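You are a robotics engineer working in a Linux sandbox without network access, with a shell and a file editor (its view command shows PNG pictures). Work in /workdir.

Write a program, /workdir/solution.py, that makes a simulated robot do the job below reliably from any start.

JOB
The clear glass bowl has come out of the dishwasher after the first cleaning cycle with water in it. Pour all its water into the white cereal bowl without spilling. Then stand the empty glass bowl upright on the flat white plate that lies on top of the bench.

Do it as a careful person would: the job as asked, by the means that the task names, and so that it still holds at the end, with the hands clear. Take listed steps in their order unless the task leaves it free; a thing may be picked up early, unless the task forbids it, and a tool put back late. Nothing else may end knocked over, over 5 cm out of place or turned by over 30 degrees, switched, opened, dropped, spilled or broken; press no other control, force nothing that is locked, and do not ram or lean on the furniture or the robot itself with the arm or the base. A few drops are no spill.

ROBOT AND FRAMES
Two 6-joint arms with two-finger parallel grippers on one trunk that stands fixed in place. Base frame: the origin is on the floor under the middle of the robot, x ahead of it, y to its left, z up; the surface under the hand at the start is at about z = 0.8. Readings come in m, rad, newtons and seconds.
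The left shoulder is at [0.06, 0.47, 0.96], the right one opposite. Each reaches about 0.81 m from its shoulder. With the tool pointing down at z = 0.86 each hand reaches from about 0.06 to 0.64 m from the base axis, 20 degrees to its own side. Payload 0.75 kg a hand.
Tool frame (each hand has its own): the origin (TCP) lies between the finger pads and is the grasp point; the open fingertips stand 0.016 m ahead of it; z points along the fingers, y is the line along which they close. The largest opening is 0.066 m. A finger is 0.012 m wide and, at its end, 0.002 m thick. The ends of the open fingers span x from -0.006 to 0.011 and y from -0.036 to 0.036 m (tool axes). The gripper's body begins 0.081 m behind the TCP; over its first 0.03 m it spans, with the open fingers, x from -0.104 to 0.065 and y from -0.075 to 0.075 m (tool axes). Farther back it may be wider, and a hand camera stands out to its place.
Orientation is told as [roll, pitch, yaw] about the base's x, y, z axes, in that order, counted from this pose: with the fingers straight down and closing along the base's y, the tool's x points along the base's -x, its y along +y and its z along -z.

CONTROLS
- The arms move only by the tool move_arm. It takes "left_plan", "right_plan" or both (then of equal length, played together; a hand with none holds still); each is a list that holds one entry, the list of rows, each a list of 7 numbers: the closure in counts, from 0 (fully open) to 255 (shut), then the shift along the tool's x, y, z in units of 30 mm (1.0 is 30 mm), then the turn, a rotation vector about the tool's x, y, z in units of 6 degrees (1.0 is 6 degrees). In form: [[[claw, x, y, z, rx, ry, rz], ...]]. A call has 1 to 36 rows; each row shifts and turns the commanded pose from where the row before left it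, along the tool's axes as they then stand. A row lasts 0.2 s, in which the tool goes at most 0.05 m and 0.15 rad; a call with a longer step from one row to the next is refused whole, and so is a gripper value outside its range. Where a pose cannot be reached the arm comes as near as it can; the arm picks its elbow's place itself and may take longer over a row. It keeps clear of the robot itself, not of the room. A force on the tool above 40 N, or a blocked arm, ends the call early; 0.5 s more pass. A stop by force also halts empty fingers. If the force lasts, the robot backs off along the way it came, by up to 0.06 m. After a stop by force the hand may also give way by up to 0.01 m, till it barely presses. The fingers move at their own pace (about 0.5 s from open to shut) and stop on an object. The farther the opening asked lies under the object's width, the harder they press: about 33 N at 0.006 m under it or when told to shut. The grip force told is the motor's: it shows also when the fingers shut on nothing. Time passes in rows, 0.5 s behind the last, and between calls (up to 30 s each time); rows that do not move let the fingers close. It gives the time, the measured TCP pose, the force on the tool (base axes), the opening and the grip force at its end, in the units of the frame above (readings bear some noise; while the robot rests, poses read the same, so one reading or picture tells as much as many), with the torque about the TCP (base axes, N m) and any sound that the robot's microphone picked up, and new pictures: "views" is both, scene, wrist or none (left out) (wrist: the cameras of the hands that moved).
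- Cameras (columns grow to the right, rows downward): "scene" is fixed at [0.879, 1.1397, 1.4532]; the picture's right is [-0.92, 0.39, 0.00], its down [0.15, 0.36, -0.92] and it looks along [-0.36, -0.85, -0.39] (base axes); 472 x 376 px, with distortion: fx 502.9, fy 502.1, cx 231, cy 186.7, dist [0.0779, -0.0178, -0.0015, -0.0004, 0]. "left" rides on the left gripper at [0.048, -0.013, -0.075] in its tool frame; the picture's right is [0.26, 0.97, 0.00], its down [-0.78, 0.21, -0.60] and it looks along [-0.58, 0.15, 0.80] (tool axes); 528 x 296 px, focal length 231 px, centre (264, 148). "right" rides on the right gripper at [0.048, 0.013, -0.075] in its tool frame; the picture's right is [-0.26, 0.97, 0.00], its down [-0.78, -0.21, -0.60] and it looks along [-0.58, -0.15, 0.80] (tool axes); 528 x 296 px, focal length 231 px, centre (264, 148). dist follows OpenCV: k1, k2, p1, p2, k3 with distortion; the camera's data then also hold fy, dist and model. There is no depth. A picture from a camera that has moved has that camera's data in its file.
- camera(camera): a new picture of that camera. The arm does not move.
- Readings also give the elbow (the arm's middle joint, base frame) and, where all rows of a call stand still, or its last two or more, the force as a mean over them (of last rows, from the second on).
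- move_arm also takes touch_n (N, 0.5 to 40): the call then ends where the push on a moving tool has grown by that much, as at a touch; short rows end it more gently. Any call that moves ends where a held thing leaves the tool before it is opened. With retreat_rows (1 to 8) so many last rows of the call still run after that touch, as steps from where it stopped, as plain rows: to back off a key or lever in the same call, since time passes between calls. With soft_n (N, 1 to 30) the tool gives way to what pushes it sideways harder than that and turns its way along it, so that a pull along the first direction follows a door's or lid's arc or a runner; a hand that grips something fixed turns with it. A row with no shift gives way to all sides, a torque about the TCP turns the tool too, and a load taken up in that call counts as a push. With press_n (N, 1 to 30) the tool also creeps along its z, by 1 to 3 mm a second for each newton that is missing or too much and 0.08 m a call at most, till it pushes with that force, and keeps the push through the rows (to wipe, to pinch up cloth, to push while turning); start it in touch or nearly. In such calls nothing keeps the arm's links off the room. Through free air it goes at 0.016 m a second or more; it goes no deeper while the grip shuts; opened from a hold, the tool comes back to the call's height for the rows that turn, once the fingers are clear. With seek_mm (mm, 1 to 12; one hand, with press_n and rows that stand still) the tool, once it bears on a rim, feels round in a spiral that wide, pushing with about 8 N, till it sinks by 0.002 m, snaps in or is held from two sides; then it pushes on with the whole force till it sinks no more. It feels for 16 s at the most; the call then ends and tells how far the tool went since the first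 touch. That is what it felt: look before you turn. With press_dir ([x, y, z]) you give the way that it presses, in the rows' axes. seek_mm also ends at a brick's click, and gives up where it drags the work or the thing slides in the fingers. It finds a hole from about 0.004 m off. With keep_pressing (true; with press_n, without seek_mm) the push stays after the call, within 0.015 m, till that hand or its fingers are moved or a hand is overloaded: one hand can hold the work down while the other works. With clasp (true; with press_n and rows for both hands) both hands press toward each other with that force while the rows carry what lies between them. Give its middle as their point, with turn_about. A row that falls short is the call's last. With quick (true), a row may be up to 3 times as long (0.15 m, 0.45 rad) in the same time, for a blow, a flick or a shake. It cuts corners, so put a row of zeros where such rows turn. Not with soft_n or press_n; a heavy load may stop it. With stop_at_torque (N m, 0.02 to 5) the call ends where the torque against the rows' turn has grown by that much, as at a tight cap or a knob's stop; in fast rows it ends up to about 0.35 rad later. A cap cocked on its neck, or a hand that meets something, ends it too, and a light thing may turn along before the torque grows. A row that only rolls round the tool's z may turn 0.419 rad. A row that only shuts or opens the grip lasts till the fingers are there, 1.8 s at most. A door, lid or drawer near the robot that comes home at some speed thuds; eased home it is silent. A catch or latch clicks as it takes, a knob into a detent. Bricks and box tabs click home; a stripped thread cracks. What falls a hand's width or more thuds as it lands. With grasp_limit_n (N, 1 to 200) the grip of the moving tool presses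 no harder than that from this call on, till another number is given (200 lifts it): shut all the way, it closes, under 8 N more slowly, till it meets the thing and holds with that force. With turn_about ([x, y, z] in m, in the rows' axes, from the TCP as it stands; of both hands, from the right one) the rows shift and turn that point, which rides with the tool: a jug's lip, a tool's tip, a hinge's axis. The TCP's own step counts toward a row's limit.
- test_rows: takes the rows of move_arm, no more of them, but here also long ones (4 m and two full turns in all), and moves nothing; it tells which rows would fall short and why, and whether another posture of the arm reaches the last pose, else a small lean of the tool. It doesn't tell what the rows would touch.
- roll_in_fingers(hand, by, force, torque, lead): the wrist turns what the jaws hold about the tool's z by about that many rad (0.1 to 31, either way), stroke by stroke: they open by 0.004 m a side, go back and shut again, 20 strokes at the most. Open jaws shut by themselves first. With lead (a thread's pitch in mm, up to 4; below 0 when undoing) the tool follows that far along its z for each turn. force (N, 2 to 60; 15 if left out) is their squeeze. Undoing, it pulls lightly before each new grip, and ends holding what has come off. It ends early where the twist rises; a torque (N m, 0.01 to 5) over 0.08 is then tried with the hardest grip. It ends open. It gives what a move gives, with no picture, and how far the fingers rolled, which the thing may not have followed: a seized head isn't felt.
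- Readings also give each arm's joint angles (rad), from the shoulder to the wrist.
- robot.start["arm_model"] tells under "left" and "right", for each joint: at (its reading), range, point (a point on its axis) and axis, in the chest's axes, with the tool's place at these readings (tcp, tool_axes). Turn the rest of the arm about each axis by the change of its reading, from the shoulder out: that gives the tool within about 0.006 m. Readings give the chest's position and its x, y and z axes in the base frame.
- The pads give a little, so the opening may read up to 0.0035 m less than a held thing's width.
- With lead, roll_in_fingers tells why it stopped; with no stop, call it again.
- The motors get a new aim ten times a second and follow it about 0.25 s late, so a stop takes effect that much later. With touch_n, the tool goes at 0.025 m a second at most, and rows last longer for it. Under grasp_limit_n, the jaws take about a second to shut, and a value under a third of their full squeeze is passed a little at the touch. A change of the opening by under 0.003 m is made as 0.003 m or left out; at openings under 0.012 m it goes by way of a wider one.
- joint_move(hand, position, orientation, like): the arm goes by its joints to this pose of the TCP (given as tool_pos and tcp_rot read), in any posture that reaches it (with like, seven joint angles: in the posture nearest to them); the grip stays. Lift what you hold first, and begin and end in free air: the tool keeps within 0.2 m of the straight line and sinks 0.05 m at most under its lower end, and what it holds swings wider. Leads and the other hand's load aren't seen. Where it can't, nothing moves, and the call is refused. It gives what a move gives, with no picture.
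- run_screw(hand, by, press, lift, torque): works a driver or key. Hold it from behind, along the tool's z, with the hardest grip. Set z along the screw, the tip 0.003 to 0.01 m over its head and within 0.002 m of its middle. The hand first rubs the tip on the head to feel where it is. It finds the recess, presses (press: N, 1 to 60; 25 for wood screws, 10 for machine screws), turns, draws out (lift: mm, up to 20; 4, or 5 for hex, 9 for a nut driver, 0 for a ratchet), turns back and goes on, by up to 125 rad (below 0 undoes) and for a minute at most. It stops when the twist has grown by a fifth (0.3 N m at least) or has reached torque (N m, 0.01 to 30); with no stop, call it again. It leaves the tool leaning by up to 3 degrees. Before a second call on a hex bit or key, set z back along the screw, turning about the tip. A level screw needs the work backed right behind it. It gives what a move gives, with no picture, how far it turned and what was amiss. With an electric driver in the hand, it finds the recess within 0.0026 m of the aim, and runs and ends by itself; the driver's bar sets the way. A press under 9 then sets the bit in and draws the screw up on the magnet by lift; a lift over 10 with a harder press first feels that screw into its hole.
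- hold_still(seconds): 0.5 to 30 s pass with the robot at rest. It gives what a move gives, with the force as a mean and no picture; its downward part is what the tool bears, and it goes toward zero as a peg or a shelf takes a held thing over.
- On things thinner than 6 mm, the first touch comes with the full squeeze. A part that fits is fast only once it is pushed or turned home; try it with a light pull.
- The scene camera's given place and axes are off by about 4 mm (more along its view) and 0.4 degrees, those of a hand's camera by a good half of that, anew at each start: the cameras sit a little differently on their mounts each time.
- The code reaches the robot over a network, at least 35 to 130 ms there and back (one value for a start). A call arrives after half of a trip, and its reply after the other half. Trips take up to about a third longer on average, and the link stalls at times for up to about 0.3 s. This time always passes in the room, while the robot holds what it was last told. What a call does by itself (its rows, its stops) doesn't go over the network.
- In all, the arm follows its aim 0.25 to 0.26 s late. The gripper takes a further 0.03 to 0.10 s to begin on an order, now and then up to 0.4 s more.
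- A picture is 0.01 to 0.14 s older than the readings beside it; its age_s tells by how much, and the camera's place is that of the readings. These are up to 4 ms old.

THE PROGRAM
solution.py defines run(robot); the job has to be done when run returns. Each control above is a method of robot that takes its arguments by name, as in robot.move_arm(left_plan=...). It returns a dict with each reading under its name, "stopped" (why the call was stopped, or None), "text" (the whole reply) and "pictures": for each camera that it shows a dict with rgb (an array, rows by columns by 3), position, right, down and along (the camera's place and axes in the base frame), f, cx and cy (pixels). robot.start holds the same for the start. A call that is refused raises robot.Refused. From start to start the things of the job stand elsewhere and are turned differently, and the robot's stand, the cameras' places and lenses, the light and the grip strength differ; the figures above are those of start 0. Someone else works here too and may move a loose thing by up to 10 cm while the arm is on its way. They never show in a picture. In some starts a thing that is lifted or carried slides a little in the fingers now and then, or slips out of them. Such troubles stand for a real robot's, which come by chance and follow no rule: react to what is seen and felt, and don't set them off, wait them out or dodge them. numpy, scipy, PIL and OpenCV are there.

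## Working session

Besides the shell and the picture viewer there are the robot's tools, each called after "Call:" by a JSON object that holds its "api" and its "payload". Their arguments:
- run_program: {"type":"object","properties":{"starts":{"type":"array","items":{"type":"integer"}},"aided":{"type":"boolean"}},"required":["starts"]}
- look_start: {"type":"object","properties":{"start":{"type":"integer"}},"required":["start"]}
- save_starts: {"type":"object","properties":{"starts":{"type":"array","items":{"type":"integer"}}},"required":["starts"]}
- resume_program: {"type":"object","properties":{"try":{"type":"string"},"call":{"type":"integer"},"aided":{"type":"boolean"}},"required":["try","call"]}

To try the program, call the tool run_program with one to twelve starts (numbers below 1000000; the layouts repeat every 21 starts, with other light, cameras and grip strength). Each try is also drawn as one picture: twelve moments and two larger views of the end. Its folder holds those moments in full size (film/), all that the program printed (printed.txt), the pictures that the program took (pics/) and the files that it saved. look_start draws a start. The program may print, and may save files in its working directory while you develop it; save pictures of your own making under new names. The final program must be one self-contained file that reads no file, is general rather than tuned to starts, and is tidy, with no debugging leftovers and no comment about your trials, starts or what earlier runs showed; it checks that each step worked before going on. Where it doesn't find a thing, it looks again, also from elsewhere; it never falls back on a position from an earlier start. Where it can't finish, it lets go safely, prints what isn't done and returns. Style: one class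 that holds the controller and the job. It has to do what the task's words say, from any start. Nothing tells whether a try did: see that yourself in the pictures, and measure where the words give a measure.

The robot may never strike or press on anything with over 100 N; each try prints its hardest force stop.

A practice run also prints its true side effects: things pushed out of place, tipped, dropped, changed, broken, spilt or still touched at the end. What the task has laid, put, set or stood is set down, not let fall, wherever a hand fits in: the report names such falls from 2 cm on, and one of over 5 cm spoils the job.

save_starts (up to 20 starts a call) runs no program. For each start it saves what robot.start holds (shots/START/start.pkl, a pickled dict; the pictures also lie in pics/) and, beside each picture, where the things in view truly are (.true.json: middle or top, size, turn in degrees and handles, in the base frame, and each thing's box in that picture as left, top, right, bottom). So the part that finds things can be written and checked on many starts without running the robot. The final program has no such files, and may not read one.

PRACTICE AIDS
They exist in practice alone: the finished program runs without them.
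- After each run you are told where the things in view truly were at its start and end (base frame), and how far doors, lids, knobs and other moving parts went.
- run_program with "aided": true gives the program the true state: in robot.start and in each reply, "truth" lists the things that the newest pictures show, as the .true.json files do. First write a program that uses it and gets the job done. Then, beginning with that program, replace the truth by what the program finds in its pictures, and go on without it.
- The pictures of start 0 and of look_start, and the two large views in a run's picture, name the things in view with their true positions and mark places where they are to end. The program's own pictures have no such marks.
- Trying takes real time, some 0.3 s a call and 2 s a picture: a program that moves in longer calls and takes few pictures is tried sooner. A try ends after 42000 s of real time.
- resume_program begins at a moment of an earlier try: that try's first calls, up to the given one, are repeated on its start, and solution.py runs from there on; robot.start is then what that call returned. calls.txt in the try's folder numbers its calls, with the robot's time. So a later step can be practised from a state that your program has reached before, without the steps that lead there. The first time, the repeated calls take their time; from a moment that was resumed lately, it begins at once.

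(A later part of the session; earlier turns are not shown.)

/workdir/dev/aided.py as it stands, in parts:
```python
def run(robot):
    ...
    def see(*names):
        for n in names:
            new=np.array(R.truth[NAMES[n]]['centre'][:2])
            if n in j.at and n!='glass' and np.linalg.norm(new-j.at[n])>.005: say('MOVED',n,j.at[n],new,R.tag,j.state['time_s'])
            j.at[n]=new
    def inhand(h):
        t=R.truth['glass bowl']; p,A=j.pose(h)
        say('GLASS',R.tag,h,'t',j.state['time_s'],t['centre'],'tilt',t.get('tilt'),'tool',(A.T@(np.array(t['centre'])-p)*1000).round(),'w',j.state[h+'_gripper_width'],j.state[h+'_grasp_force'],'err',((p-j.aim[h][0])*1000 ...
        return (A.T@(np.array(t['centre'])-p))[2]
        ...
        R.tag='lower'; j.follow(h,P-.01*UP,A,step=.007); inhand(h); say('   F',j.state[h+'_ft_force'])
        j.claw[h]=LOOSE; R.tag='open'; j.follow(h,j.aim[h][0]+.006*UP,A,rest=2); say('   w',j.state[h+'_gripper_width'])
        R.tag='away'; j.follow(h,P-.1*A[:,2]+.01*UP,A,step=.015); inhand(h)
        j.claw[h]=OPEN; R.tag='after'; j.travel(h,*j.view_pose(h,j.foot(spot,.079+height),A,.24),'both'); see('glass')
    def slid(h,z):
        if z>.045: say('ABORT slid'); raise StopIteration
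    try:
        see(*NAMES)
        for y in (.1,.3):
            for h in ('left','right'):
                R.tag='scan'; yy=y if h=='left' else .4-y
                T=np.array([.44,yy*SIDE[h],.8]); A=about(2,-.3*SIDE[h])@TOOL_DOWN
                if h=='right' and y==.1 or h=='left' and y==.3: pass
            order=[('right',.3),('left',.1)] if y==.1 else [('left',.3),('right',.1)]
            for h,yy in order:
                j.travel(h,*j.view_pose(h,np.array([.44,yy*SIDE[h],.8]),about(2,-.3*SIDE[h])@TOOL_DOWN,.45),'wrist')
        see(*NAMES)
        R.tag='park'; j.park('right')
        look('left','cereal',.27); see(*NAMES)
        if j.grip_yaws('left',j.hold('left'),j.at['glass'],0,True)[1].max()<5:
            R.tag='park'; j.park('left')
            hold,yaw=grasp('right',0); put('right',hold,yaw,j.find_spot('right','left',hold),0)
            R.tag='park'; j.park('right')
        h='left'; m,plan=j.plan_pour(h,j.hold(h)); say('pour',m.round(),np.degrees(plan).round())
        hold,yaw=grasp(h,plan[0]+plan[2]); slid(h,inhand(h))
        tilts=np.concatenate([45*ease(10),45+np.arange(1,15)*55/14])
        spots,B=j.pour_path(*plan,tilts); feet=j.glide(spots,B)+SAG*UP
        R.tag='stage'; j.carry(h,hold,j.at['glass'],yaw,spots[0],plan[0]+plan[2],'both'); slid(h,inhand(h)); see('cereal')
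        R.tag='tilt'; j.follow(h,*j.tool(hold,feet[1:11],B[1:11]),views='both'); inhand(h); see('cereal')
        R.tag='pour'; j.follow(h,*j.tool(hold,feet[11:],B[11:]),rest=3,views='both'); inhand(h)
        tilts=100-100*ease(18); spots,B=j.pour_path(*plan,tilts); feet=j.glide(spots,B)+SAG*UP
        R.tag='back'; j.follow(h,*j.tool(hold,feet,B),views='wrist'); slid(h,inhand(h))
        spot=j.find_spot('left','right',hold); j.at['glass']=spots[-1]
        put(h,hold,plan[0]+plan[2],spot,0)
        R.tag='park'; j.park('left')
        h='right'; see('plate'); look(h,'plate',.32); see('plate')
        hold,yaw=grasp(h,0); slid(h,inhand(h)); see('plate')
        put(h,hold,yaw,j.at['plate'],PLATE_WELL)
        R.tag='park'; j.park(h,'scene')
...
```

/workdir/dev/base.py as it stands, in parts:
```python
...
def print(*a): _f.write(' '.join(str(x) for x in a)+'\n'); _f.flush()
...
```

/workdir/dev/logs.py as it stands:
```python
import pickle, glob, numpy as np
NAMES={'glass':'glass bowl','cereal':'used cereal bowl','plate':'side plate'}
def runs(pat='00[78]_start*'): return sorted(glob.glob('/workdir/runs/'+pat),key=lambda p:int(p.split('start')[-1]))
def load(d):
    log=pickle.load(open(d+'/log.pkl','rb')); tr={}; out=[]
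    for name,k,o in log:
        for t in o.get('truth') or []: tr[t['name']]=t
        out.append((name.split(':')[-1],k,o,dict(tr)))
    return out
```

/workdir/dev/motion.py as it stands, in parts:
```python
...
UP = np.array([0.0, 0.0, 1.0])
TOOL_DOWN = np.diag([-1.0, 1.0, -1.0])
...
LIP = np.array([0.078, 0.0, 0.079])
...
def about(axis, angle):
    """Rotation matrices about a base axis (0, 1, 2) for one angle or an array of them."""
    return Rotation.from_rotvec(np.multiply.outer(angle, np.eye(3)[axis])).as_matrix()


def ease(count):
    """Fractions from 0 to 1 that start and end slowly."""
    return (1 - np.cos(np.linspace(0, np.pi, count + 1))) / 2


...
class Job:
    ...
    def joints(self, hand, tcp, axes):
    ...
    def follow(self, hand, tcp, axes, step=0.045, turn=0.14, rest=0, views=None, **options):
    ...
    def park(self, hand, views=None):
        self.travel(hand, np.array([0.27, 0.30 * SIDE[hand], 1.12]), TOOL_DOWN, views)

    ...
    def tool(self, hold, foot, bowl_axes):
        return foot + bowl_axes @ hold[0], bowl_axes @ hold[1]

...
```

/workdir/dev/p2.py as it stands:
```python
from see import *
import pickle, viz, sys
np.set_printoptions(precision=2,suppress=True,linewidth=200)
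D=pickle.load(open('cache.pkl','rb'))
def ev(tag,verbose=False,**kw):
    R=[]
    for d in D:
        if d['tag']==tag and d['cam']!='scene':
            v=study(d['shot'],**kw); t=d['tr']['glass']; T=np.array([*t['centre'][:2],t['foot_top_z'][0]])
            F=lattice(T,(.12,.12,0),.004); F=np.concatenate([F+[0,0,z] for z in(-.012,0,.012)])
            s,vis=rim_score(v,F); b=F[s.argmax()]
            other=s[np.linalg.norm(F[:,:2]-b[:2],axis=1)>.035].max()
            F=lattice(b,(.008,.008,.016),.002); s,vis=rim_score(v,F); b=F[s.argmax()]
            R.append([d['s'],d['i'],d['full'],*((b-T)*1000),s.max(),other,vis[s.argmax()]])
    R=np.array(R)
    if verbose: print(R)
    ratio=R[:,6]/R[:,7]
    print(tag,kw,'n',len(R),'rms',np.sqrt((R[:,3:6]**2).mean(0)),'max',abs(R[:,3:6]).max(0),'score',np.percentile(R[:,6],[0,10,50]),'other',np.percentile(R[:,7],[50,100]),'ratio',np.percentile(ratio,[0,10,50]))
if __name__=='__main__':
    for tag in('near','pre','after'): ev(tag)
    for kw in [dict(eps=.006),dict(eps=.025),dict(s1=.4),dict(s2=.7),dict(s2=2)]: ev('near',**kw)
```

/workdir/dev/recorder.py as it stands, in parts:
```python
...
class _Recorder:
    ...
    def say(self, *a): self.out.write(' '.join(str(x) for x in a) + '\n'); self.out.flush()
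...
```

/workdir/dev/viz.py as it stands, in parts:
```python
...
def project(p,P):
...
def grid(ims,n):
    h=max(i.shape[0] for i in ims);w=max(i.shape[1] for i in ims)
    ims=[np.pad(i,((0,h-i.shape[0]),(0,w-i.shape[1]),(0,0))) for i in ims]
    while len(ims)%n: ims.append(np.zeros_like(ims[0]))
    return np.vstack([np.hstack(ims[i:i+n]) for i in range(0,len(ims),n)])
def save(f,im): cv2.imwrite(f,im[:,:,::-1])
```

```bash
cd /workdir/dev && python -c "
from p2 import *
ev('near',True,s2=.7)
ev('pre',True,s2=.7)"
```

```text
[[   0.      7.      1.      2.    -10.     -8.      0.6     0.31    0.88]
 [   0.     24.      0.     -2.     10.     -6.      0.57    0.22    0.87]
 [   0.     26.      0.      0.      4.     -6.      0.62    0.27    0.92]
 [   1.      7.      1.     22.     -4.     -4.      0.71    0.41    1.  ]
 [   1.     25.      0.     -4.     -2.    -12.      0.57    0.29    0.91]
 [   2.      7.      1.      2.     -6.    -20.      0.59    0.34    0.88]
 [   2.     25.      0.     -2.     -0.     -4.      0.61    0.28    0.88]
 [   3.      7.      1.     -2.     -2.     -4.      0.62    0.38    0.92]
 [   3.     27.      0.     12.      8.    -24.      0.61    0.27    0.92]
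 [   4.      7.      1.     10.      6.     -6.      0.66    0.44    0.9 ]
 [   4.     25.      0.      4.     10.    -10.      0.53    0.29    0.85]
 [   5.      7.      1.      0.     -8.     -2.      0.55    0.31    0.9 ]
 [   5.     25.      0.      8.     14.      0.      0.6     0.31    0.91]
 [   6.      7.      1.      0.    -14.      8.      0.55    0.3     0.9 ]
 [   6.     25.      0.      6.      4.    -12.      0.59    0.27    0.96]
 [   7.      7.      1.      8.     -8.    -14.      0.61    0.32    1.  ]
 [   8.      7.      1.      6.      2.    -14.      0.58    0.33    0.91]
 [   8.     27.      0.     14.      4.     -2.      0.57    0.28    0.93]
 [   9.      7.      1.      0.     -8.     -2.      0.57    0.41    0.96]
 [   9.     25.      0.      4.      2.    -10.      0.6     0.29    0.92]
 [   9.     27.      0.      4.      2.    -14.      0.56    0.27    0.9 ]
 [   9.     29.      0.      2.      4.    -14.      0.43    0.3     0.78]
 [  10.      7.      1.     80.   -116.    -20.      0.51    0.39    0.8 ]
 [  10.     25.      0.     10.     10.     -8.      0.66    0.35    0.99]
 [  11.      8.      1.     -2.      8.    -18.      0.66    0.26    0.92]
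 [  11.     21.      1.     18.   -128.    -12.      0.63    0.51    0.86]
 [  11.     39.      0.     -2.      6.     -8.      0.55    0.28    0.91]
 [  12.      7.      1.     56.   -118.      8.      0.55    0.51    1.  ]
 [  12.     25.      0.      6.      6.    -18.      0.47    0.31    0.78]
 [  13.      7.      1.      4.      6.    -16.      0.47    0.35    0.78]
 [  13.     25.      0.     -2.      2.     -8.      0.49    0.3     0.87]
 [  14.      7.      1.      0.      6.    -10.      0.56    0.3     0.9 ]
 [  14.     25.      0.      4.     12.    -12.      0.66    0.26    0.95]
 [  14.     27.      0.      6.     10.    -22.      0.67    0.3     1.  ]
 [  14.     29.      0.      6.     10.    -20.      0.65    0.3     0.99]
 [  16.      7.      1.    -10.      2.    -16.      0.51    0.36    0.9 ]
 [  16.     25.      0.     -2.      4.     -4.      0.59    0.28    0.9 ]
 [  18.      7.      1.     -4.     -6.     -6.      0.54    0.35    0.89]
 [  18.     25.      0.      0.     12.     -6.      0.54    0.3     0.88]
 [  18.     27.      0.      4.      8.      0.      0.62    0.27    0.92]
 [  18.     29.      0.      2.     10.      0.      0.62    0.27    0.93]
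 [  20.      8.      1.     22.      6.    -14.      0.55    0.33    0.89]
 [  20.     21.      1.      2.      0.    -12.      0.35    0.27    0.74]]
near {'s2': 0.7} n 43 rms [16.67 32.69 11.87] max [ 80. 128.  24.] score [0.35 0.5  0.58] other [0.3  0.51] ratio [1.09 1.35 1.86]
[[   0.      8.      1.      2.    -10.    -10.      0.54    0.37    0.68]
 [   0.     25.      0.      2.      4.     -4.      0.63    0.29    0.86]
 [   0.     27.      0.     -2.      4.     -8.      0.5     0.32    0.68]
 [   1.      8.      1.     16.    -20.    -16.      0.58    0.42    0.86]
 [   1.     26.      0.     12.      4.    -26.      0.45    0.36    0.71]
 [   2.      8.      1.     12.     -8.    -12.      0.46    0.32    0.72]
 [   2.     26.      0.     -6.     22.    -22.      0.54    0.31    0.81]
 [   3.      8.      1.    118.     90.     -2.      0.45    0.42    0.67]
 [   3.     28.      0.      8.     12.    -22.      0.5     0.29    0.71]
 [   4.      8.      1.     18.     -6.    -28.      0.56    0.39    0.71]
 [   4.     26.      0.      4.      8.    -24.      0.46    0.33    0.69]
 [   5.      8.      1.      0.    -10.    -14.      0.48    0.32    0.69]
 [   5.     26.      0.      2.     22.    -12.      0.56    0.33    0.84]
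 [   6.      8.      1.     -2.    -16.      2.      0.52    0.33    0.79]
 [   6.     26.      0.      6.     12.    -22.      0.46    0.33    0.74]
 [   7.      8.      1.     -2.     -6.      2.      0.46    0.38    0.67]
 [   8.      8.      1.     10.     -4.    -14.      0.42    0.37    0.69]
 [   8.     28.      0.      6.     12.    -16.      0.47    0.38    0.73]
 [   9.      8.      1.      2.     -8.    -10.      0.48    0.35    0.74]
 [   9.     26.      0.    -32.      4.    -16.      0.45    0.31    0.65]
 [   9.     28.      0.     -2.      2.    -10.      0.47    0.32    0.61]
 [   9.     30.      0.      4.      6.    -16.      0.45    0.28    0.67]
 [  10.      8.      1.     16.     10.    -20.      0.46    0.36    0.59]
 [  10.     26.      0.     12.     20.    -16.      0.56    0.32    0.87]
 [  11.      9.      1.     -4.     10.    -18.      0.51    0.26    0.72]
 [  11.     22.      1.      6.     -4.    -22.      0.52    0.24    0.62]
 [  11.     40.      0.      4.      6.    -14.      0.48    0.3     0.68]
 [  12.      8.      1.      4.      2.    -16.      0.46    0.41    0.68]
 [  12.     26.      0.     10.     18.    -26.      0.48    0.34    0.75]
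 [  13.      8.      1.    128.     64.    -24.      0.44    0.35    0.94]
 [  13.     26.      0.     -2.      4.    -18.      0.39    0.29    0.67]
 [  14.      8.      1.    120.     84.    -12.      0.46    0.37    0.77]
 [  14.     26.      0.      0.     24.    -28.      0.39    0.36    0.6 ]
 [  14.     28.      0.     -4.     18.     -8.      0.54    0.29    0.79]
 [  14.     30.      0.      0.     16.    -12.      0.56    0.28    0.82]
 [  16.      8.      1.    -24.   -122.     12.      0.47    0.35    1.  ]
 [  16.     26.      0.      2.     12.    -16.      0.46    0.34    0.71]
 [  18.      8.      1.     -4.      6.     -2.      0.42    0.35    0.61]
 [  18.     26.      0.     -2.      2.     -8.      0.58    0.33    0.81]
 [  18.     28.      0.     -2.      4.     -6.      0.56    0.33    0.83]
 [  18.     30.      0.     -2.      8.     -6.      0.49    0.31    0.68]
 [  20.      9.      1.     12.     10.    -12.      0.41    0.3     0.68]
 [  20.     22.      1.      6.      2.    -16.      0.5     0.32    0.65]]
pre {'s2': 0.7} n 43 rms [33.52 30.23 16.1 ] max [128. 122.  28.] score [0.39 0.42 0.48] other [0.33 0.42] ratio [1.07 1.19 1.44]
```

```bash
cd /workdir/dev && python -c "
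import pickle,viz
D=pickle.load(open('cache.pkl','rb'))
ims=[]
for s in (3,1,7):
  for tag in ('lift','stage','tilt','pour','back','carry2'):
    for d in D:
        if d['s']==s and d['tag']==tag and d['cam']=='left': ims.append(d['shot']['rgb'])
for d in D:
    if d['s'] in(3,1) and d['tag'] in('lift','carry2') and d['cam']=='right': ims.append(d['shot']['rgb'])
viz.save('o.png',viz.grid(ims,3))
"
```

```text
(no output)
```

View /workdir/dev/o.png

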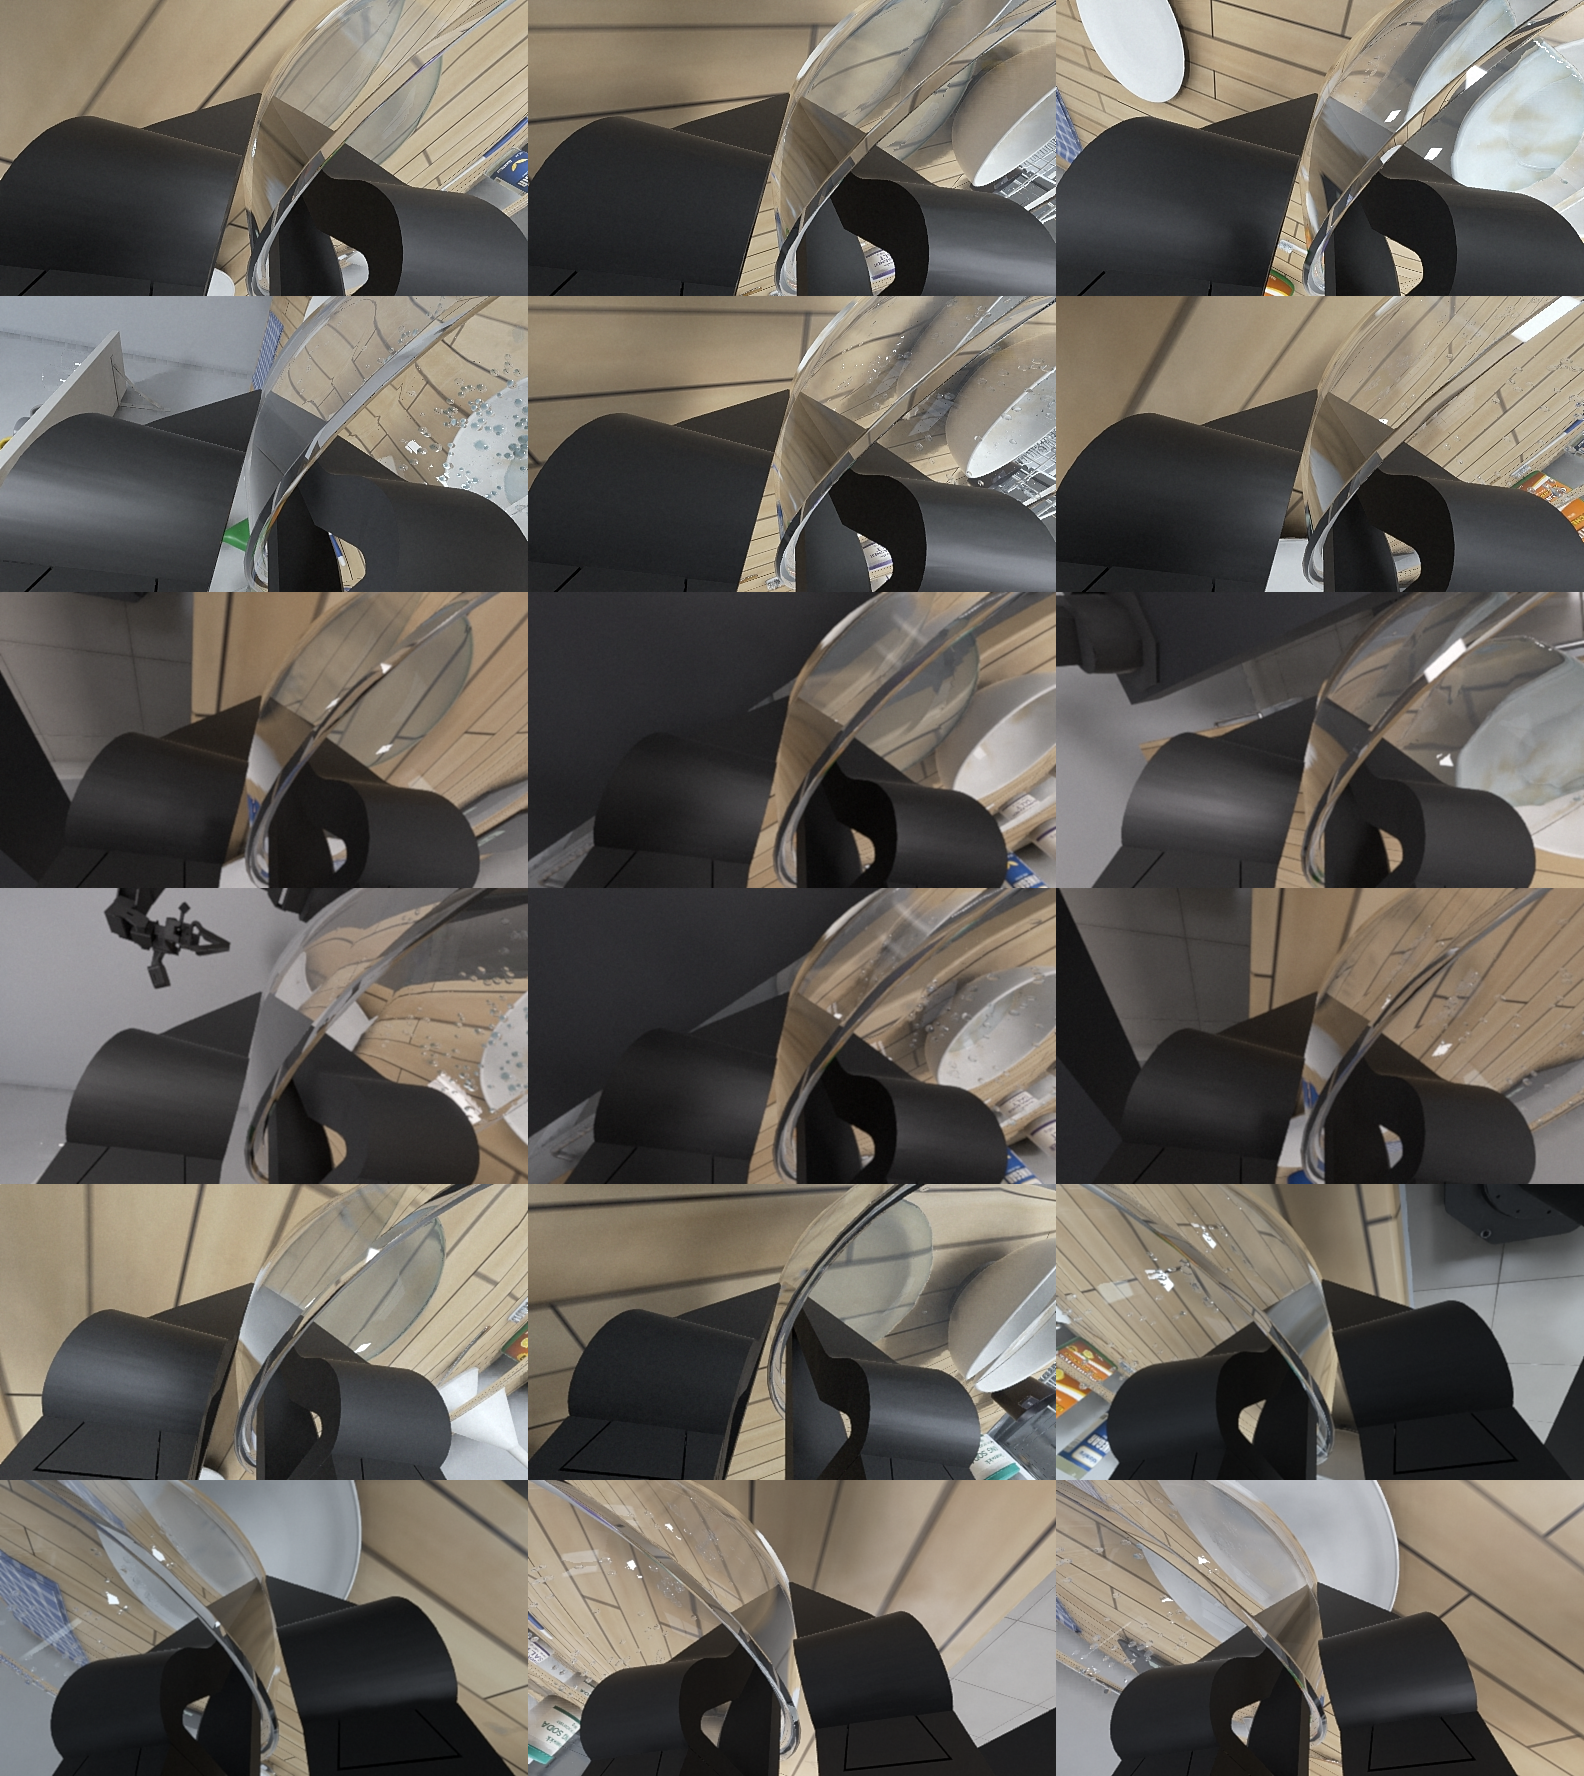

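```bash
cd /workdir/dev && cat > p3.py <<'E'
from see import *
import pickle, types
np.set_printoptions(precision=0,suppress=True,linewidth=200)
D=pickle.load(open('cache.pkl','rb'))
def pose(st,h): return np.array(st[h+'_tool_pos']),Rotation.from_euler("xyz", st[h + "_tcp_rot"]).as_matrix() @ TOOL_DOWN
hold=Job.hold(None,'left')
for s in range(20):
    row=[]
    for d in D:
        if d['s']==s and d['cam']=='left' and d['tag'] in('lift','stage','tilt','pour'):
            p,A=pose(d['state'],'left'); B=A@hold[1].T; foot=p-B@hold[0]; c=foot+B[:,2]*.0395
            g=np.array(d['tr']['glass']['centre']); e=g-c
            f=B[:,1]; side=np.array([f[0],f[1],0]); side/=np.linalg.norm(side); fw=np.cross(side,UP); M=np.array([fw,side,UP])
            lip=foot+B@LIP+e-np.array([*d['tr']['cereal']['centre'][:2],.868])
            tilt=np.degrees(np.arccos(B[2,2]))
            row.append(f"{d['tag']} e{M@e*1000} dt {d['tr']['glass'].get('tilt',0)-tilt:3.0f}"+(f" lip{M@lip*1000}" if d['tag'] in('tilt','pour') else ''))
    print(s,' | '.join(row))
E
python p3.py
```

```text
0 lift e[9. 2. 5.] dt  -0 | stage e[11.  0. -0.] dt   2 | tilt e[ 6.  1. -6.] dt  -2 lip[-9.  1. 41.] | pour e[-4.  0. -2.] dt  -1 lip[-2.  0. 38.]
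1 lift e[-1. 14. -3.] dt   3 | stage e[-1. 16. -4.] dt   3 | tilt e[-3.  4. 14.] dt   5 lip[-17.   5.  67.] | pour e[ 19. -13.  25.] dt   4 lip[ 19. -12.  67.]
2 lift e[ 2. 11.  8.] dt   2 | stage e[ 1. 10.  8.] dt   4 | tilt e[ 5. 11.  5.] dt  -3 lip[-9. 12. 64.] | pour e[ 4. 11. -1.] dt  -3 lip[ 5. 12. 41.]
3 lift e[ 3. -2.  3.] dt  -0 | stage e[ 2. -2.  1.] dt   2 | tilt e[ 2. -1. -2.] dt  -0 lip[-14.   1.  49.] | pour e[ 1.  5. -5.] dt  -3 lip[ 0.  5. 36.]
4 lift e[-3. -4.  2.] dt   0 | stage e[-6.  2. -1.] dt   1 | tilt e[-2. -1.  3.] dt   1 lip[-15.  -0.  47.] | pour e[ 5. -4.  1.] dt  -0 lip[ 9. -2. 22.]
5 lift e[3. 0. 4.] dt  -0 | stage e[ 4. -5.  8.] dt   2 | tilt e[ 7. -3.  2.] dt  -2 lip[-6. -2. 58.] | pour e[ 5.  2. -2.] dt  -3 lip[ 6.  3. 38.]
6 lift e[7. 6. 3.] dt   0 | stage e[11.  1.  7.] dt  -1 | tilt e[10. -0.  4.] dt   1 lip[-6.  1. 51.] | pour e[ 6. -3.  4.] dt   1 lip[ 6. -1. 30.]
7 lift e[ 4.  3. -3.] dt   1 | stage e[ 16.   1. -23.] dt   2
8 lift e[ 3.  2. -9.] dt   0 | stage e[ 4.  3. -8.] dt   1 | tilt e[-2. -1. -4.] dt   2 lip[-17.  -0.  47.] | pour e[ -1. -10.   5.] dt   2 lip[  0. -10.  45.]
9 lift e[ 5. -1.  5.] dt   1 | stage e[ 5. -4.  5.] dt   2 | tilt e[ 5. -5. -4.] dt  -2 lip[-11.  -3.  44.] | pour e[-3. -1. -6.] dt  -2 lip[-2.  1. 33.]
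10 lift e[-5. -9.  1.] dt   3 | stage e[-16.   6.  -9.] dt   4 | tilt e[-12.   4.  -3.] dt   2 lip[-28.   4.  49.] | pour e[-6.  5. -8.] dt  -2 lip[-6.  3. 34.]
11 lift e[ 3. -1.  5.] dt  -1 | stage e[-3.  4. -1.] dt   2 | tilt e[-1.  4.  0.] dt  -2 lip[-17.   3.  36.] | pour e[ 3.  6. -2.] dt  -4 lip[ 3.  6. 13.]
12 lift e[-0. -2.  6.] dt   1 | stage e[-2.  1.  5.] dt   2 | tilt e[1. 2. 0.] dt  -3 lip[-13.   3.  49.] | pour e[ 2. 11. -8.] dt  -5 lip[ 4. 11. 35.]
13 lift e[-1. -5.  7.] dt   3 | stage e[-5. -0.  3.] dt   2 | tilt e[ 2.  1. -1.] dt  -2 lip[-14.   3.  51.] | pour e[  1.   5. -10.] dt  -4 lip[ 1.  6. 28.]
14 lift e[-3. -3.  6.] dt   3 | stage e[-3.  4.  1.] dt   3 | tilt e[ 2.  3. -3.] dt  -2 lip[-16.   4.  50.] | pour e[  1.  12. -14.] dt  -4 lip[ 1. 12. 24.]
15 
16 lift e[  4. -11.  13.] dt   8 | stage e[ -1. -10.  12.] dt   8 | tilt e[ 6.  2. -8.] dt -10 lip[-10.   4.  37.] | pour e[ -9.  26. -29.] dt -11 lip[-9. 29. -5.]
17 
18 lift e[ 4. -7.  5.] dt   4 | stage e[  5. -11.   1.] dt   2 | tilt e[ 4. -6. -7.] dt  -3 lip[-11.  -5.  43.] | pour e[ -5.  -1. -11.] dt  -3 lip[-4.  0. 32.]
19 
```

```bash
cd /workdir/dev && python - <<'E'
s=open('aided.py').read()
a=s.index("        for y in (.1,.3):"); b=s.index("        if j.grip_yaws")
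s=s[:a]+"        R.tag='park'; j.park('right'); see(*NAMES)\n"+s[b:]
s=s.replace("""        tilts=np.concatenate([45*ease(10),45+np.arange(1,15)*55/14])
""","""        tilts=np.concatenate([45*ease(10),45+np.arange(1,15)*55/14])
        OFF={0:(.04,0),2:(-.04,0),3:(0,.04),5:(.055,0),6:(0,-.055),8:(-.055,0),9:(.03,0),13:(0,.03)}
        G={0:(.366,.075),2:(.368,.112),3:(.48,.085),5:(.467,-.023),6:(.43,-.017),8:(.446,.052),9:(.43,.031),13:(.486,.07)}
        k=min(G,key=lambda k:np.linalg.norm(j.at['glass']-G[k])); off=about(2,(plan[0]+plan[1])/2)[:2,:2]@OFF[k]; say('OFF',OFF[k])
        j.at['cereal']=j.at['cereal']+off
""")
s=s.replace("""        R.tag='pour'; j.follow(h,*j.tool(hold,feet[11:],B[11:]),rest=3,views='both'); inhand(h)
""","""        R.tag='pour'; j.follow(h,*j.tool(hold,feet[11:18],B[11:18]),views='both'); inhand(h)
        R.tag='pour'; j.follow(h,*j.tool(hold,feet[18:],B[18:]),rest=3,views='both'); inhand(h); raise StopIteration
""")
open('aided2.py','w').write(s)
E
cat motion.py recorder.py aided2.py > ../solution.py
```

```text
(no output)
```

Call:
{"api": "run_program", "payload": {"starts": [0,2,3,5,6,8,9,13], "aided": true}}

```text
start 0: the program ran to its end; ended at 22 s after 12 calls; force stops 0; side effects: glass bowl tipped; glass bowl is still touched; picture: runs/009_start0/film.png
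truly, at the start (base frame, m): glass bowl middle [0.366, 0.075, 0.84], turned 41.0 degrees; used cereal bowl middle [0.498, 0.305, 0.834], turned -93.0 degrees; side plate middle [0.507, -0.241, 0.81], turned -47.0 degrees
truly, at the end (base frame, m): glass bowl middle [0.503, 0.316, 0.989], turned -72.0 degrees; used cereal bowl middle [0.504, 0.318, 0.834], turned -92.0 degrees; side plate middle [0.507, -0.241, 0.81], turned -47.0 degrees; used mug middle [0.4, -0.468, 0.847], turned -90.0 degrees; measuring cup middle [0.624, 0.557, 0.828], turned -125.0 degrees; toothbrush middle [0.785, 0.25, 0.808], turned -85.0 degrees; lid middle [0.92, 0.3, 1.027], turned -90.0 degrees; dishwasher salt lid middle [0.91, 0.43, 0.902], turned -90.0 degrees; spray bottle trigger middle [0.93, 0.197, 1.025], turned to -0.0 degrees (shut 0.0, open 20.0); vinegar bottle middle [0.92, 0.3, 0.916], turned -90.0 degrees
truly, parts that move: right bench drawer slides from 0 (shut) to 420 (open) mm: 0 at the start, 0 to 0 on the way, 0 at the end; spray bottle trigger turns from 0 (shut) to 20 (open) degrees: -0 at the start, -0 to -0 on the way, -0 at the end

start 2: the program ran to its end; ended at 23 s after 12 calls; force stops 0; side effects: glass bowl tipped; glass bowl is still touched; picture: runs/009_start2/film.png
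truly, at the start (base frame, m): glass bowl middle [0.368, 0.112, 0.84], turned 35.0 degrees; used cereal bowl middle [0.335, 0.342, 0.834], turned -108.0 degrees; side plate middle [0.434, -0.139, 0.81], turned -108.0 degrees; used mug middle [0.35, -0.518, 0.847], turned -90.0 degrees; measuring cup middle [0.574, 0.507, 0.828], turned -125.0 degrees
truly, at the end (base frame, m): glass bowl middle [0.328, 0.279, 0.99], turned -21.0 degrees; used cereal bowl middle [0.335, 0.342, 0.834], turned -108.0 degrees; side plate middle [0.434, -0.139, 0.81], turned -108.0 degrees; used mug middle [0.35, -0.518, 0.847], turned -90.0 degrees; measuring cup middle [0.574, 0.507, 0.828], turned -125.0 degrees

start 3: the program ran to its end; ended at 23 s after 12 calls; force stops 0; side effects: glass bowl tipped; glass bowl is still touched; picture: runs/009_start3/film.png
truly, at the start (base frame, m): glass bowl middle [0.48, 0.085, 0.84], turned -90.0 degrees; used cereal bowl middle [0.444, 0.328, 0.834], turned 97.0 degrees; side plate middle [0.493, -0.17, 0.81], turned 109.0 degrees
truly, at the end (base frame, m): glass bowl middle [0.399, 0.306, 0.988], turned 9.0 degrees; used cereal bowl middle [0.444, 0.328, 0.834], turned 97.0 degrees; side plate middle [0.493, -0.17, 0.81], turned 109.0 degrees; used mug middle [0.4, -0.518, 0.847], turned -90.0 degrees; measuring cup middle [0.624, 0.507, 0.828], turned -125.0 degrees; left bench drawer middle [0.49, 0.282, 0.674], slid to 0.0 (shut 0.0, open 0.42)
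truly, parts that move: left bench drawer slides from 0 (shut) to 420 (open) mm: 0 at the start, 0 to 0 on the way, 0 at the end; right bench drawer slides from 0 (shut) to 420 (open) mm: 0 at the start, 0 to 0 on the way, 0 at the end

start 5: the program ran to its end; ended at 18 s after 9 calls; force stops 0; side effects: glass bowl is still touched; picture: runs/009_start5/film.png
truly, at the start (base frame, m): glass bowl middle [0.467, -0.023, 0.84], turned 180.0 degrees; used cereal bowl middle [0.373, 0.294, 0.834], turned -143.0 degrees; side plate middle [0.427, -0.266, 0.81], turned 19.0 degrees
truly, at the end (base frame, m): glass bowl middle [0.357, 0.187, 0.847], turned -90.0 degrees; used cereal bowl middle [0.363, 0.333, 0.834], turned -158.0 degrees; side plate middle [0.427, -0.266, 0.81], turned 19.0 degrees; used mug middle [0.35, -0.518, 0.847], turned -90.0 degrees; spoon middle [0.715, 0.0, 0.809], turned -82.0 degrees; toothbrush middle [0.735, 0.2, 0.808], turned -85.0 degrees
truly, parts that move: right bench drawer slides from 0 (shut) to 420 (open) mm: 0 at the start, 0 to 0 on the way, 0 at the end; kitchen scale tare button slides from 0 (shut) to 2 (open) mm: -0 at the start, -0 to -0 on the way, -0 at the end

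start 6: the program ran to its end; ended at 23 s after 12 calls; force stops 2, the hardest at 40 N; side effects: glass bowl tipped; spilled 4 ml or g; glass bowl is still touched; something was spilt; picture: runs/009_start6/film.png
truly, at the start (base frame, m): glass bowl middle [0.43, -0.017, 0.84], turned 76.0 degrees; used cereal bowl middle [0.463, 0.199, 0.834], turned 28.0 degrees; side plate middle [0.482, -0.268, 0.81], turned -158.0 degrees
truly, at the end (base frame, m): glass bowl middle [0.508, 0.148, 0.971], turned 172.0 degrees; used cereal bowl middle [0.462, 0.198, 0.834], turned 30.0 degrees; side plate middle [0.482, -0.268, 0.81], turned -158.0 degrees; left bench drawer middle [0.541, 0.282, 0.674], slid to 0.0 (shut 0.0, open 0.42); used mug middle [0.45, -0.518, 0.847], turned -90.0 degrees; toothbrush middle [0.835, 0.2, 0.808], turned -85.0 degrees; spoon middle [0.815, 0.0, 0.809], turned -82.0 degrees
truly, parts that move: left bench drawer slides from 0 (shut) to 420 (open) mm: 0 at the start, 0 to 0 on the way, 0 at the end; right bench drawer slides from 0 (shut) to 420 (open) mm: 0 at the start, 0 to 0 on the way, 0 at the end

start 8: the program ran to its end; ended at 25 s after 14 calls; force stops 2, the hardest at 40 N; side effects: glass bowl tipped; glass bowl is still touched; picture: runs/009_start8/film.png
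truly, at the start (base frame, m): glass bowl middle [0.446, 0.052, 0.84], turned 141.0 degrees; used cereal bowl middle [0.432, 0.318, 0.834], turned 126.0 degrees; side plate middle [0.451, -0.278, 0.81], turned -156.0 degrees
truly, at the end (base frame, m): glass bowl middle [0.439, 0.239, 0.993], turned -172.0 degrees; used cereal bowl middle [0.432, 0.318, 0.834], turned 126.0 degrees; side plate middle [0.451, -0.278, 0.81], turned -156.0 degrees; used mug middle [0.4, -0.518, 0.847], turned -90.0 degrees; toothbrush middle [0.785, 0.2, 0.808], turned -85.0 degrees
truly, parts that move: right bench drawer slides from 0 (shut) to 420 (open) mm: 0 at the start, 0 to 0 on the way, 0 at the end

start 9: the program ran to its end; ended at 23 s after 12 calls; force stops 0; side effects: glass bowl tipped; glass bowl is still touched; picture: runs/009_start9/film.png
truly, at the start (base frame, m): glass bowl middle [0.43, 0.031, 0.84], turned -90.0 degrees; used cereal bowl middle [0.459, 0.235, 0.834], turned -136.0 degrees; side plate middle [0.405, -0.268, 0.81], turned -180.0 degrees; used mug middle [0.35, -0.468, 0.847], turned -90.0 degrees
truly, at the end (base frame, m): glass bowl middle [0.462, 0.24, 0.985], turned -11.0 degrees; used cereal bowl middle [0.459, 0.235, 0.834], turned -136.0 degrees; side plate middle [0.405, -0.268, 0.81], turned -180.0 degrees; used mug middle [0.35, -0.468, 0.847], turned -90.0 degrees; toothbrush middle [0.735, 0.25, 0.808], turned -85.0 degrees; left bench drawer middle [0.44, 0.332, 0.674], slid to 0.0 (shut 0.0, open 0.42); spoon middle [0.715, 0.05, 0.809], turned -82.0 degrees
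truly, parts that move: left bench drawer slides from 0 (shut) to 420 (open) mm: 0 at the start, 0 to 0 on the way, 0 at the end; right bench drawer slides from 0 (shut) to 420 (open) mm: 0 at the start, 0 to 0 on the way, 0 at the end; kitchen scale tare button slides from 0 (shut) to 2 (open) mm: -0 at the start, -0 to -0 on the way, -0 at the end

start 13: the program ran to its end; ended at 23 s after 12 calls; force stops 0; side effects: glass bowl tipped; glass bowl is still touched; picture: runs/009_start13/film.png
truly, at the start (base frame, m): glass bowl middle [0.486, 0.07, 0.84], turned 157.0 degrees; used cereal bowl middle [0.466, 0.298, 0.834], turned 174.0 degrees; side plate middle [0.429, -0.297, 0.81], turned -143.0 degrees
truly, at the end (base frame, m): glass bowl middle [0.431, 0.274, 0.978], turned 172.0 degrees; used cereal bowl middle [0.466, 0.298, 0.834], turned 174.0 degrees; side plate middle [0.429, -0.297, 0.81], turned -143.0 degrees; used mug middle [0.4, -0.518, 0.847], turned -90.0 degrees; measuring cup middle [0.624, 0.507, 0.828], turned -125.0 degrees; toothbrush middle [0.785, 0.2, 0.808], turned -85.0 degrees
truly, parts that move: right bench drawer slides from 0 (shut) to 420 (open) mm: 0 at the start, 0 to 0 on the way, 0 at the end
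```

```bash
cd /workdir && for s in 5 6 8; do echo "== $s"; grep -E "OFF|NOTE|ABORT|GLASS (stage|tilt|pour)" runs/009_start$s/out.txt | cut -c1-300; done; cd dev; python -c "
from logs import *
import viz,cv2
ims=[]
for s in (0,2,3,6,8,9):
    L=load(f'/workdir/runs/009_start{s}')
    for t,k,o,tr in [x for x in L if x[0]=='pour'][:1]:
        p=o['pictures']['scene']; u,v=viz.project(p,np.array([tr['used cereal bowl']['centre']])+[0,0,.06])[0]
        im=cv2.getRectSubPix(p['rgb'],(130,130),(u,v)); ims.append(cv2.resize(im,None,fx=3,fy=3,interpolation=cv2.INTER_CUBIC))
viz.save('o.png',viz.grid(ims,3))
"
```

```text
== 5
OFF (0.055, 0)
GLASS stage left t 18.2 [0.357, 0.187, 0.847] tilt 4 tool [-5. 67. 47.] w 0.0044 23.2 err [ -4.  -1. -17.]
ABORT slid
== 6
OFF (0, -0.055)
GLASS stage left t 16.0 [0.393, 0.053, 0.883] tilt 2 tool [ 1. 71. 24.] w 0.0058 33.1 err [-3. -0. -3.]
  NOTE 10 move_arm:tilt ['stops so far: 1, the hardest at 40 N', 'stopped in row 10 (left hand): the force on the tool passed its limit at 40 N (the readings are from after the stop); the commanded pose is now the measured one']
GLASS tilt left t 18.4 [0.459, 0.093, 0.93] tilt 38 tool [-1. 68. 19.] w 0.0058 32.8 err [0. 0. 0.]
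  NOTE 11 move_arm:pour ['stops so far: 2, the hardest at 40 N', 'stopped in row 3 (left hand): the force on the tool passed its limit at 40 N (the readings are from after the stop); the commanded pose is now the measured one']
GLASS pour left t 19.5 [0.462, 0.094, 0.926] tilt 43 tool [ 0. 67. 19.] w 0.0058 32.9 err [0. 0. 0.]
  NOTE 12 move_arm:pour ['stops so far: 2, the hardest at 40 N']
GLASS pour left t 22.9 [0.508, 0.148, 0.971] tilt 100 tool [-3. 58. 19.] w 0.0058 32.4 err [  2.  -2. -22.]
== 8
OFF (-0.055, 0)
GLASS stage left t 18.5 [0.39, 0.091, 0.876] tilt 2 tool [ 1. 60. 29.] w 0.0036 25.2 err [-0. -2. -2.]
  NOTE 12 move_arm:tilt ['stops so far: 1, the hardest at 40 N', 'stopped in row 3 (left hand): the force on the tool passed its limit at 40 N (the readings are from after the stop); the commanded pose is now the measured one']
GLASS tilt left t 19.8 [0.389, 0.099, 0.851] tilt 2 tool [-2. 60. 28.] w 0.0038 24.4 err [0. 0. 0.]
  NOTE 13 move_arm:pour ['stops so far: 2, the hardest at 40 N', 'stopped in row 2 (left hand): the force on the tool passed its limit at 40 N (the readings are from after the stop); the commanded pose is now the measured one']
GLASS pour left t 20.8 [0.388, 0.104, 0.843] tilt 5 tool [-2. 59. 27.] w 0.0038 25.1 err [0. 0. 0.]
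  NOTE 14 move_arm:pour ['stops so far: 2, the hardest at 40 N']
GLASS pour left t 25.2 [0.439, 0.239, 0.993] tilt 99 tool [-13.  54.  17.] w 0.0038 24.7 err [-2. -4. -5.]
```

View /workdir/dev/o.png

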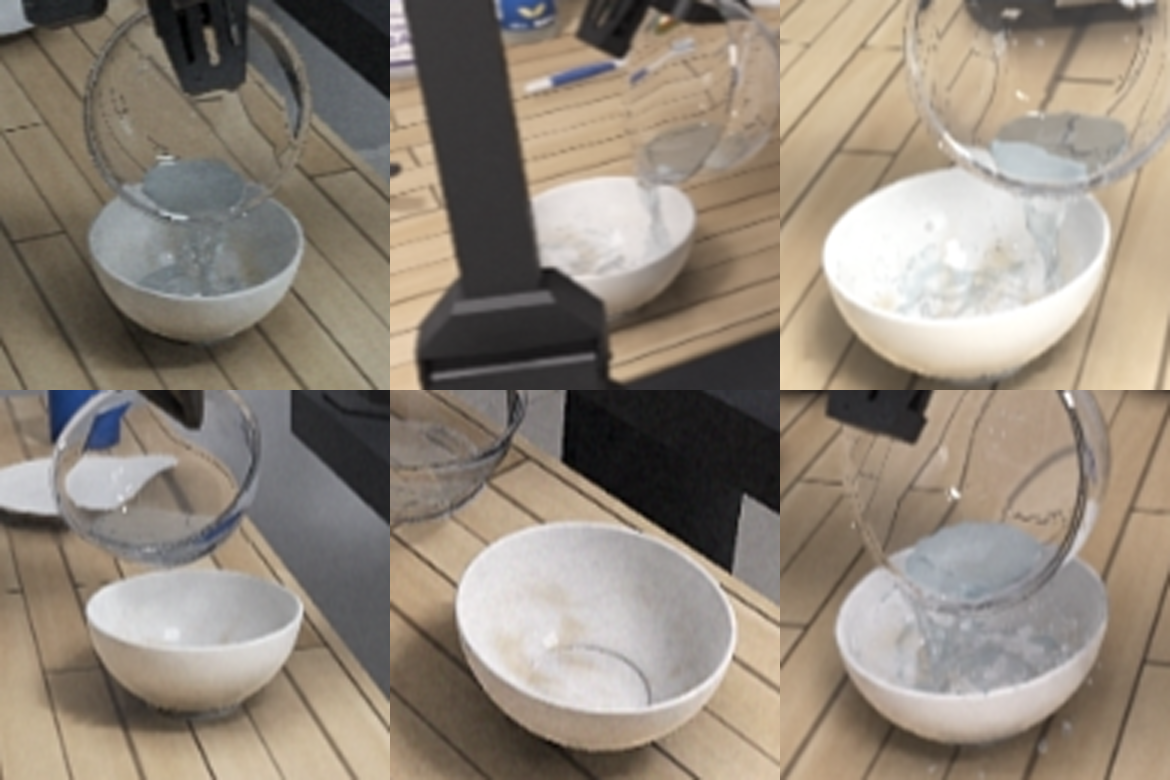

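```bash
cd /workdir/dev && cat > p4.py <<'E'
from see import *
from logs import *
import types
np.set_printoptions(precision=1,suppress=True,linewidth=200)
R=[]
for d in runs('00[789]_start*'):
    L=load(d); j=Job(types.SimpleNamespace(start=L[0][2]))
    for i,(t,k,o,tr) in enumerate(L[1:],1):
        h='left' if 'left_plan' in k else 'right'; j.state=o
        q,r=j.joints(h,*j.pose(h)); F=np.linalg.norm(o[h+'_ft_force']); qq=np.degrees(o[h+'_joint angles'])
        R.append((r*1000,F,t in('lower','shut','down','open')))
        if o['stopped']: print(d[-12:],i,t,'reach',round(r*1000),'q',qq,'F',np.array(o[h+'_ft_force']))
R=np.array(R); R=R[R[:,2]==0]
for a,b in [(0,400),(400,500),(500,540),(540,560),(560,570),(570,580),(580,590),(590,600),(600,610)]:
    m=(R[:,0]>=a)&(R[:,0]<b)
    if m.any(): print(a,b,m.sum(),np.percentile(R[m,1],[50,90,100]))
E
python p4.py
```

```text
s/009_start6 10 tilt reach 594 q [42.7 48.2  0.  33.5 18.9 97.7 13.3] F [-26.   24.  -11.5]
s/009_start6 11 pour reach 592 q [40.3 47.8  0.  35.4 23.8 95.9 12.5] F [-26.9  21.6 -13.1]
s/009_start8 12 tilt reach 600 q [ 58.4  63.1   0.   26.8 -11.9 107.4  43.7] F [-5.7  8.3 -4.5]
s/009_start8 13 pour reach 590 q [ 57.3  58.    0.   37.3  -9.2 100.6  43.6] F [-18.   25.4  -7.2]
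/008_start11 15 carry2 reach 587 q [ 47.4  57.3   0.   40.3  -9.5  69.6 -60.5] F [-22.  -23.2  -5.6]
/008_start20 31 back reach 561 q [ 63.2  60.8   0.   55.8 -89.4  50.    7.7] F [ 4.8 -4.8  1.3]
0 400 29 [12.4 16.6 19.2]
400 500 187 [15.2 18.9 25.1]
500 540 60 [19.8 25.8 28.5]
540 560 86 [20.9 27.9 30.3]
560 570 110 [24.3 28.8 34.2]
570 580 33 [25.5 32.  35.5]
580 590 5 [28.9 34.2 35.3]
590 600 7 [32.  37.  37.2]
600 610 9 [ 9.4 19.9 25.1]
```

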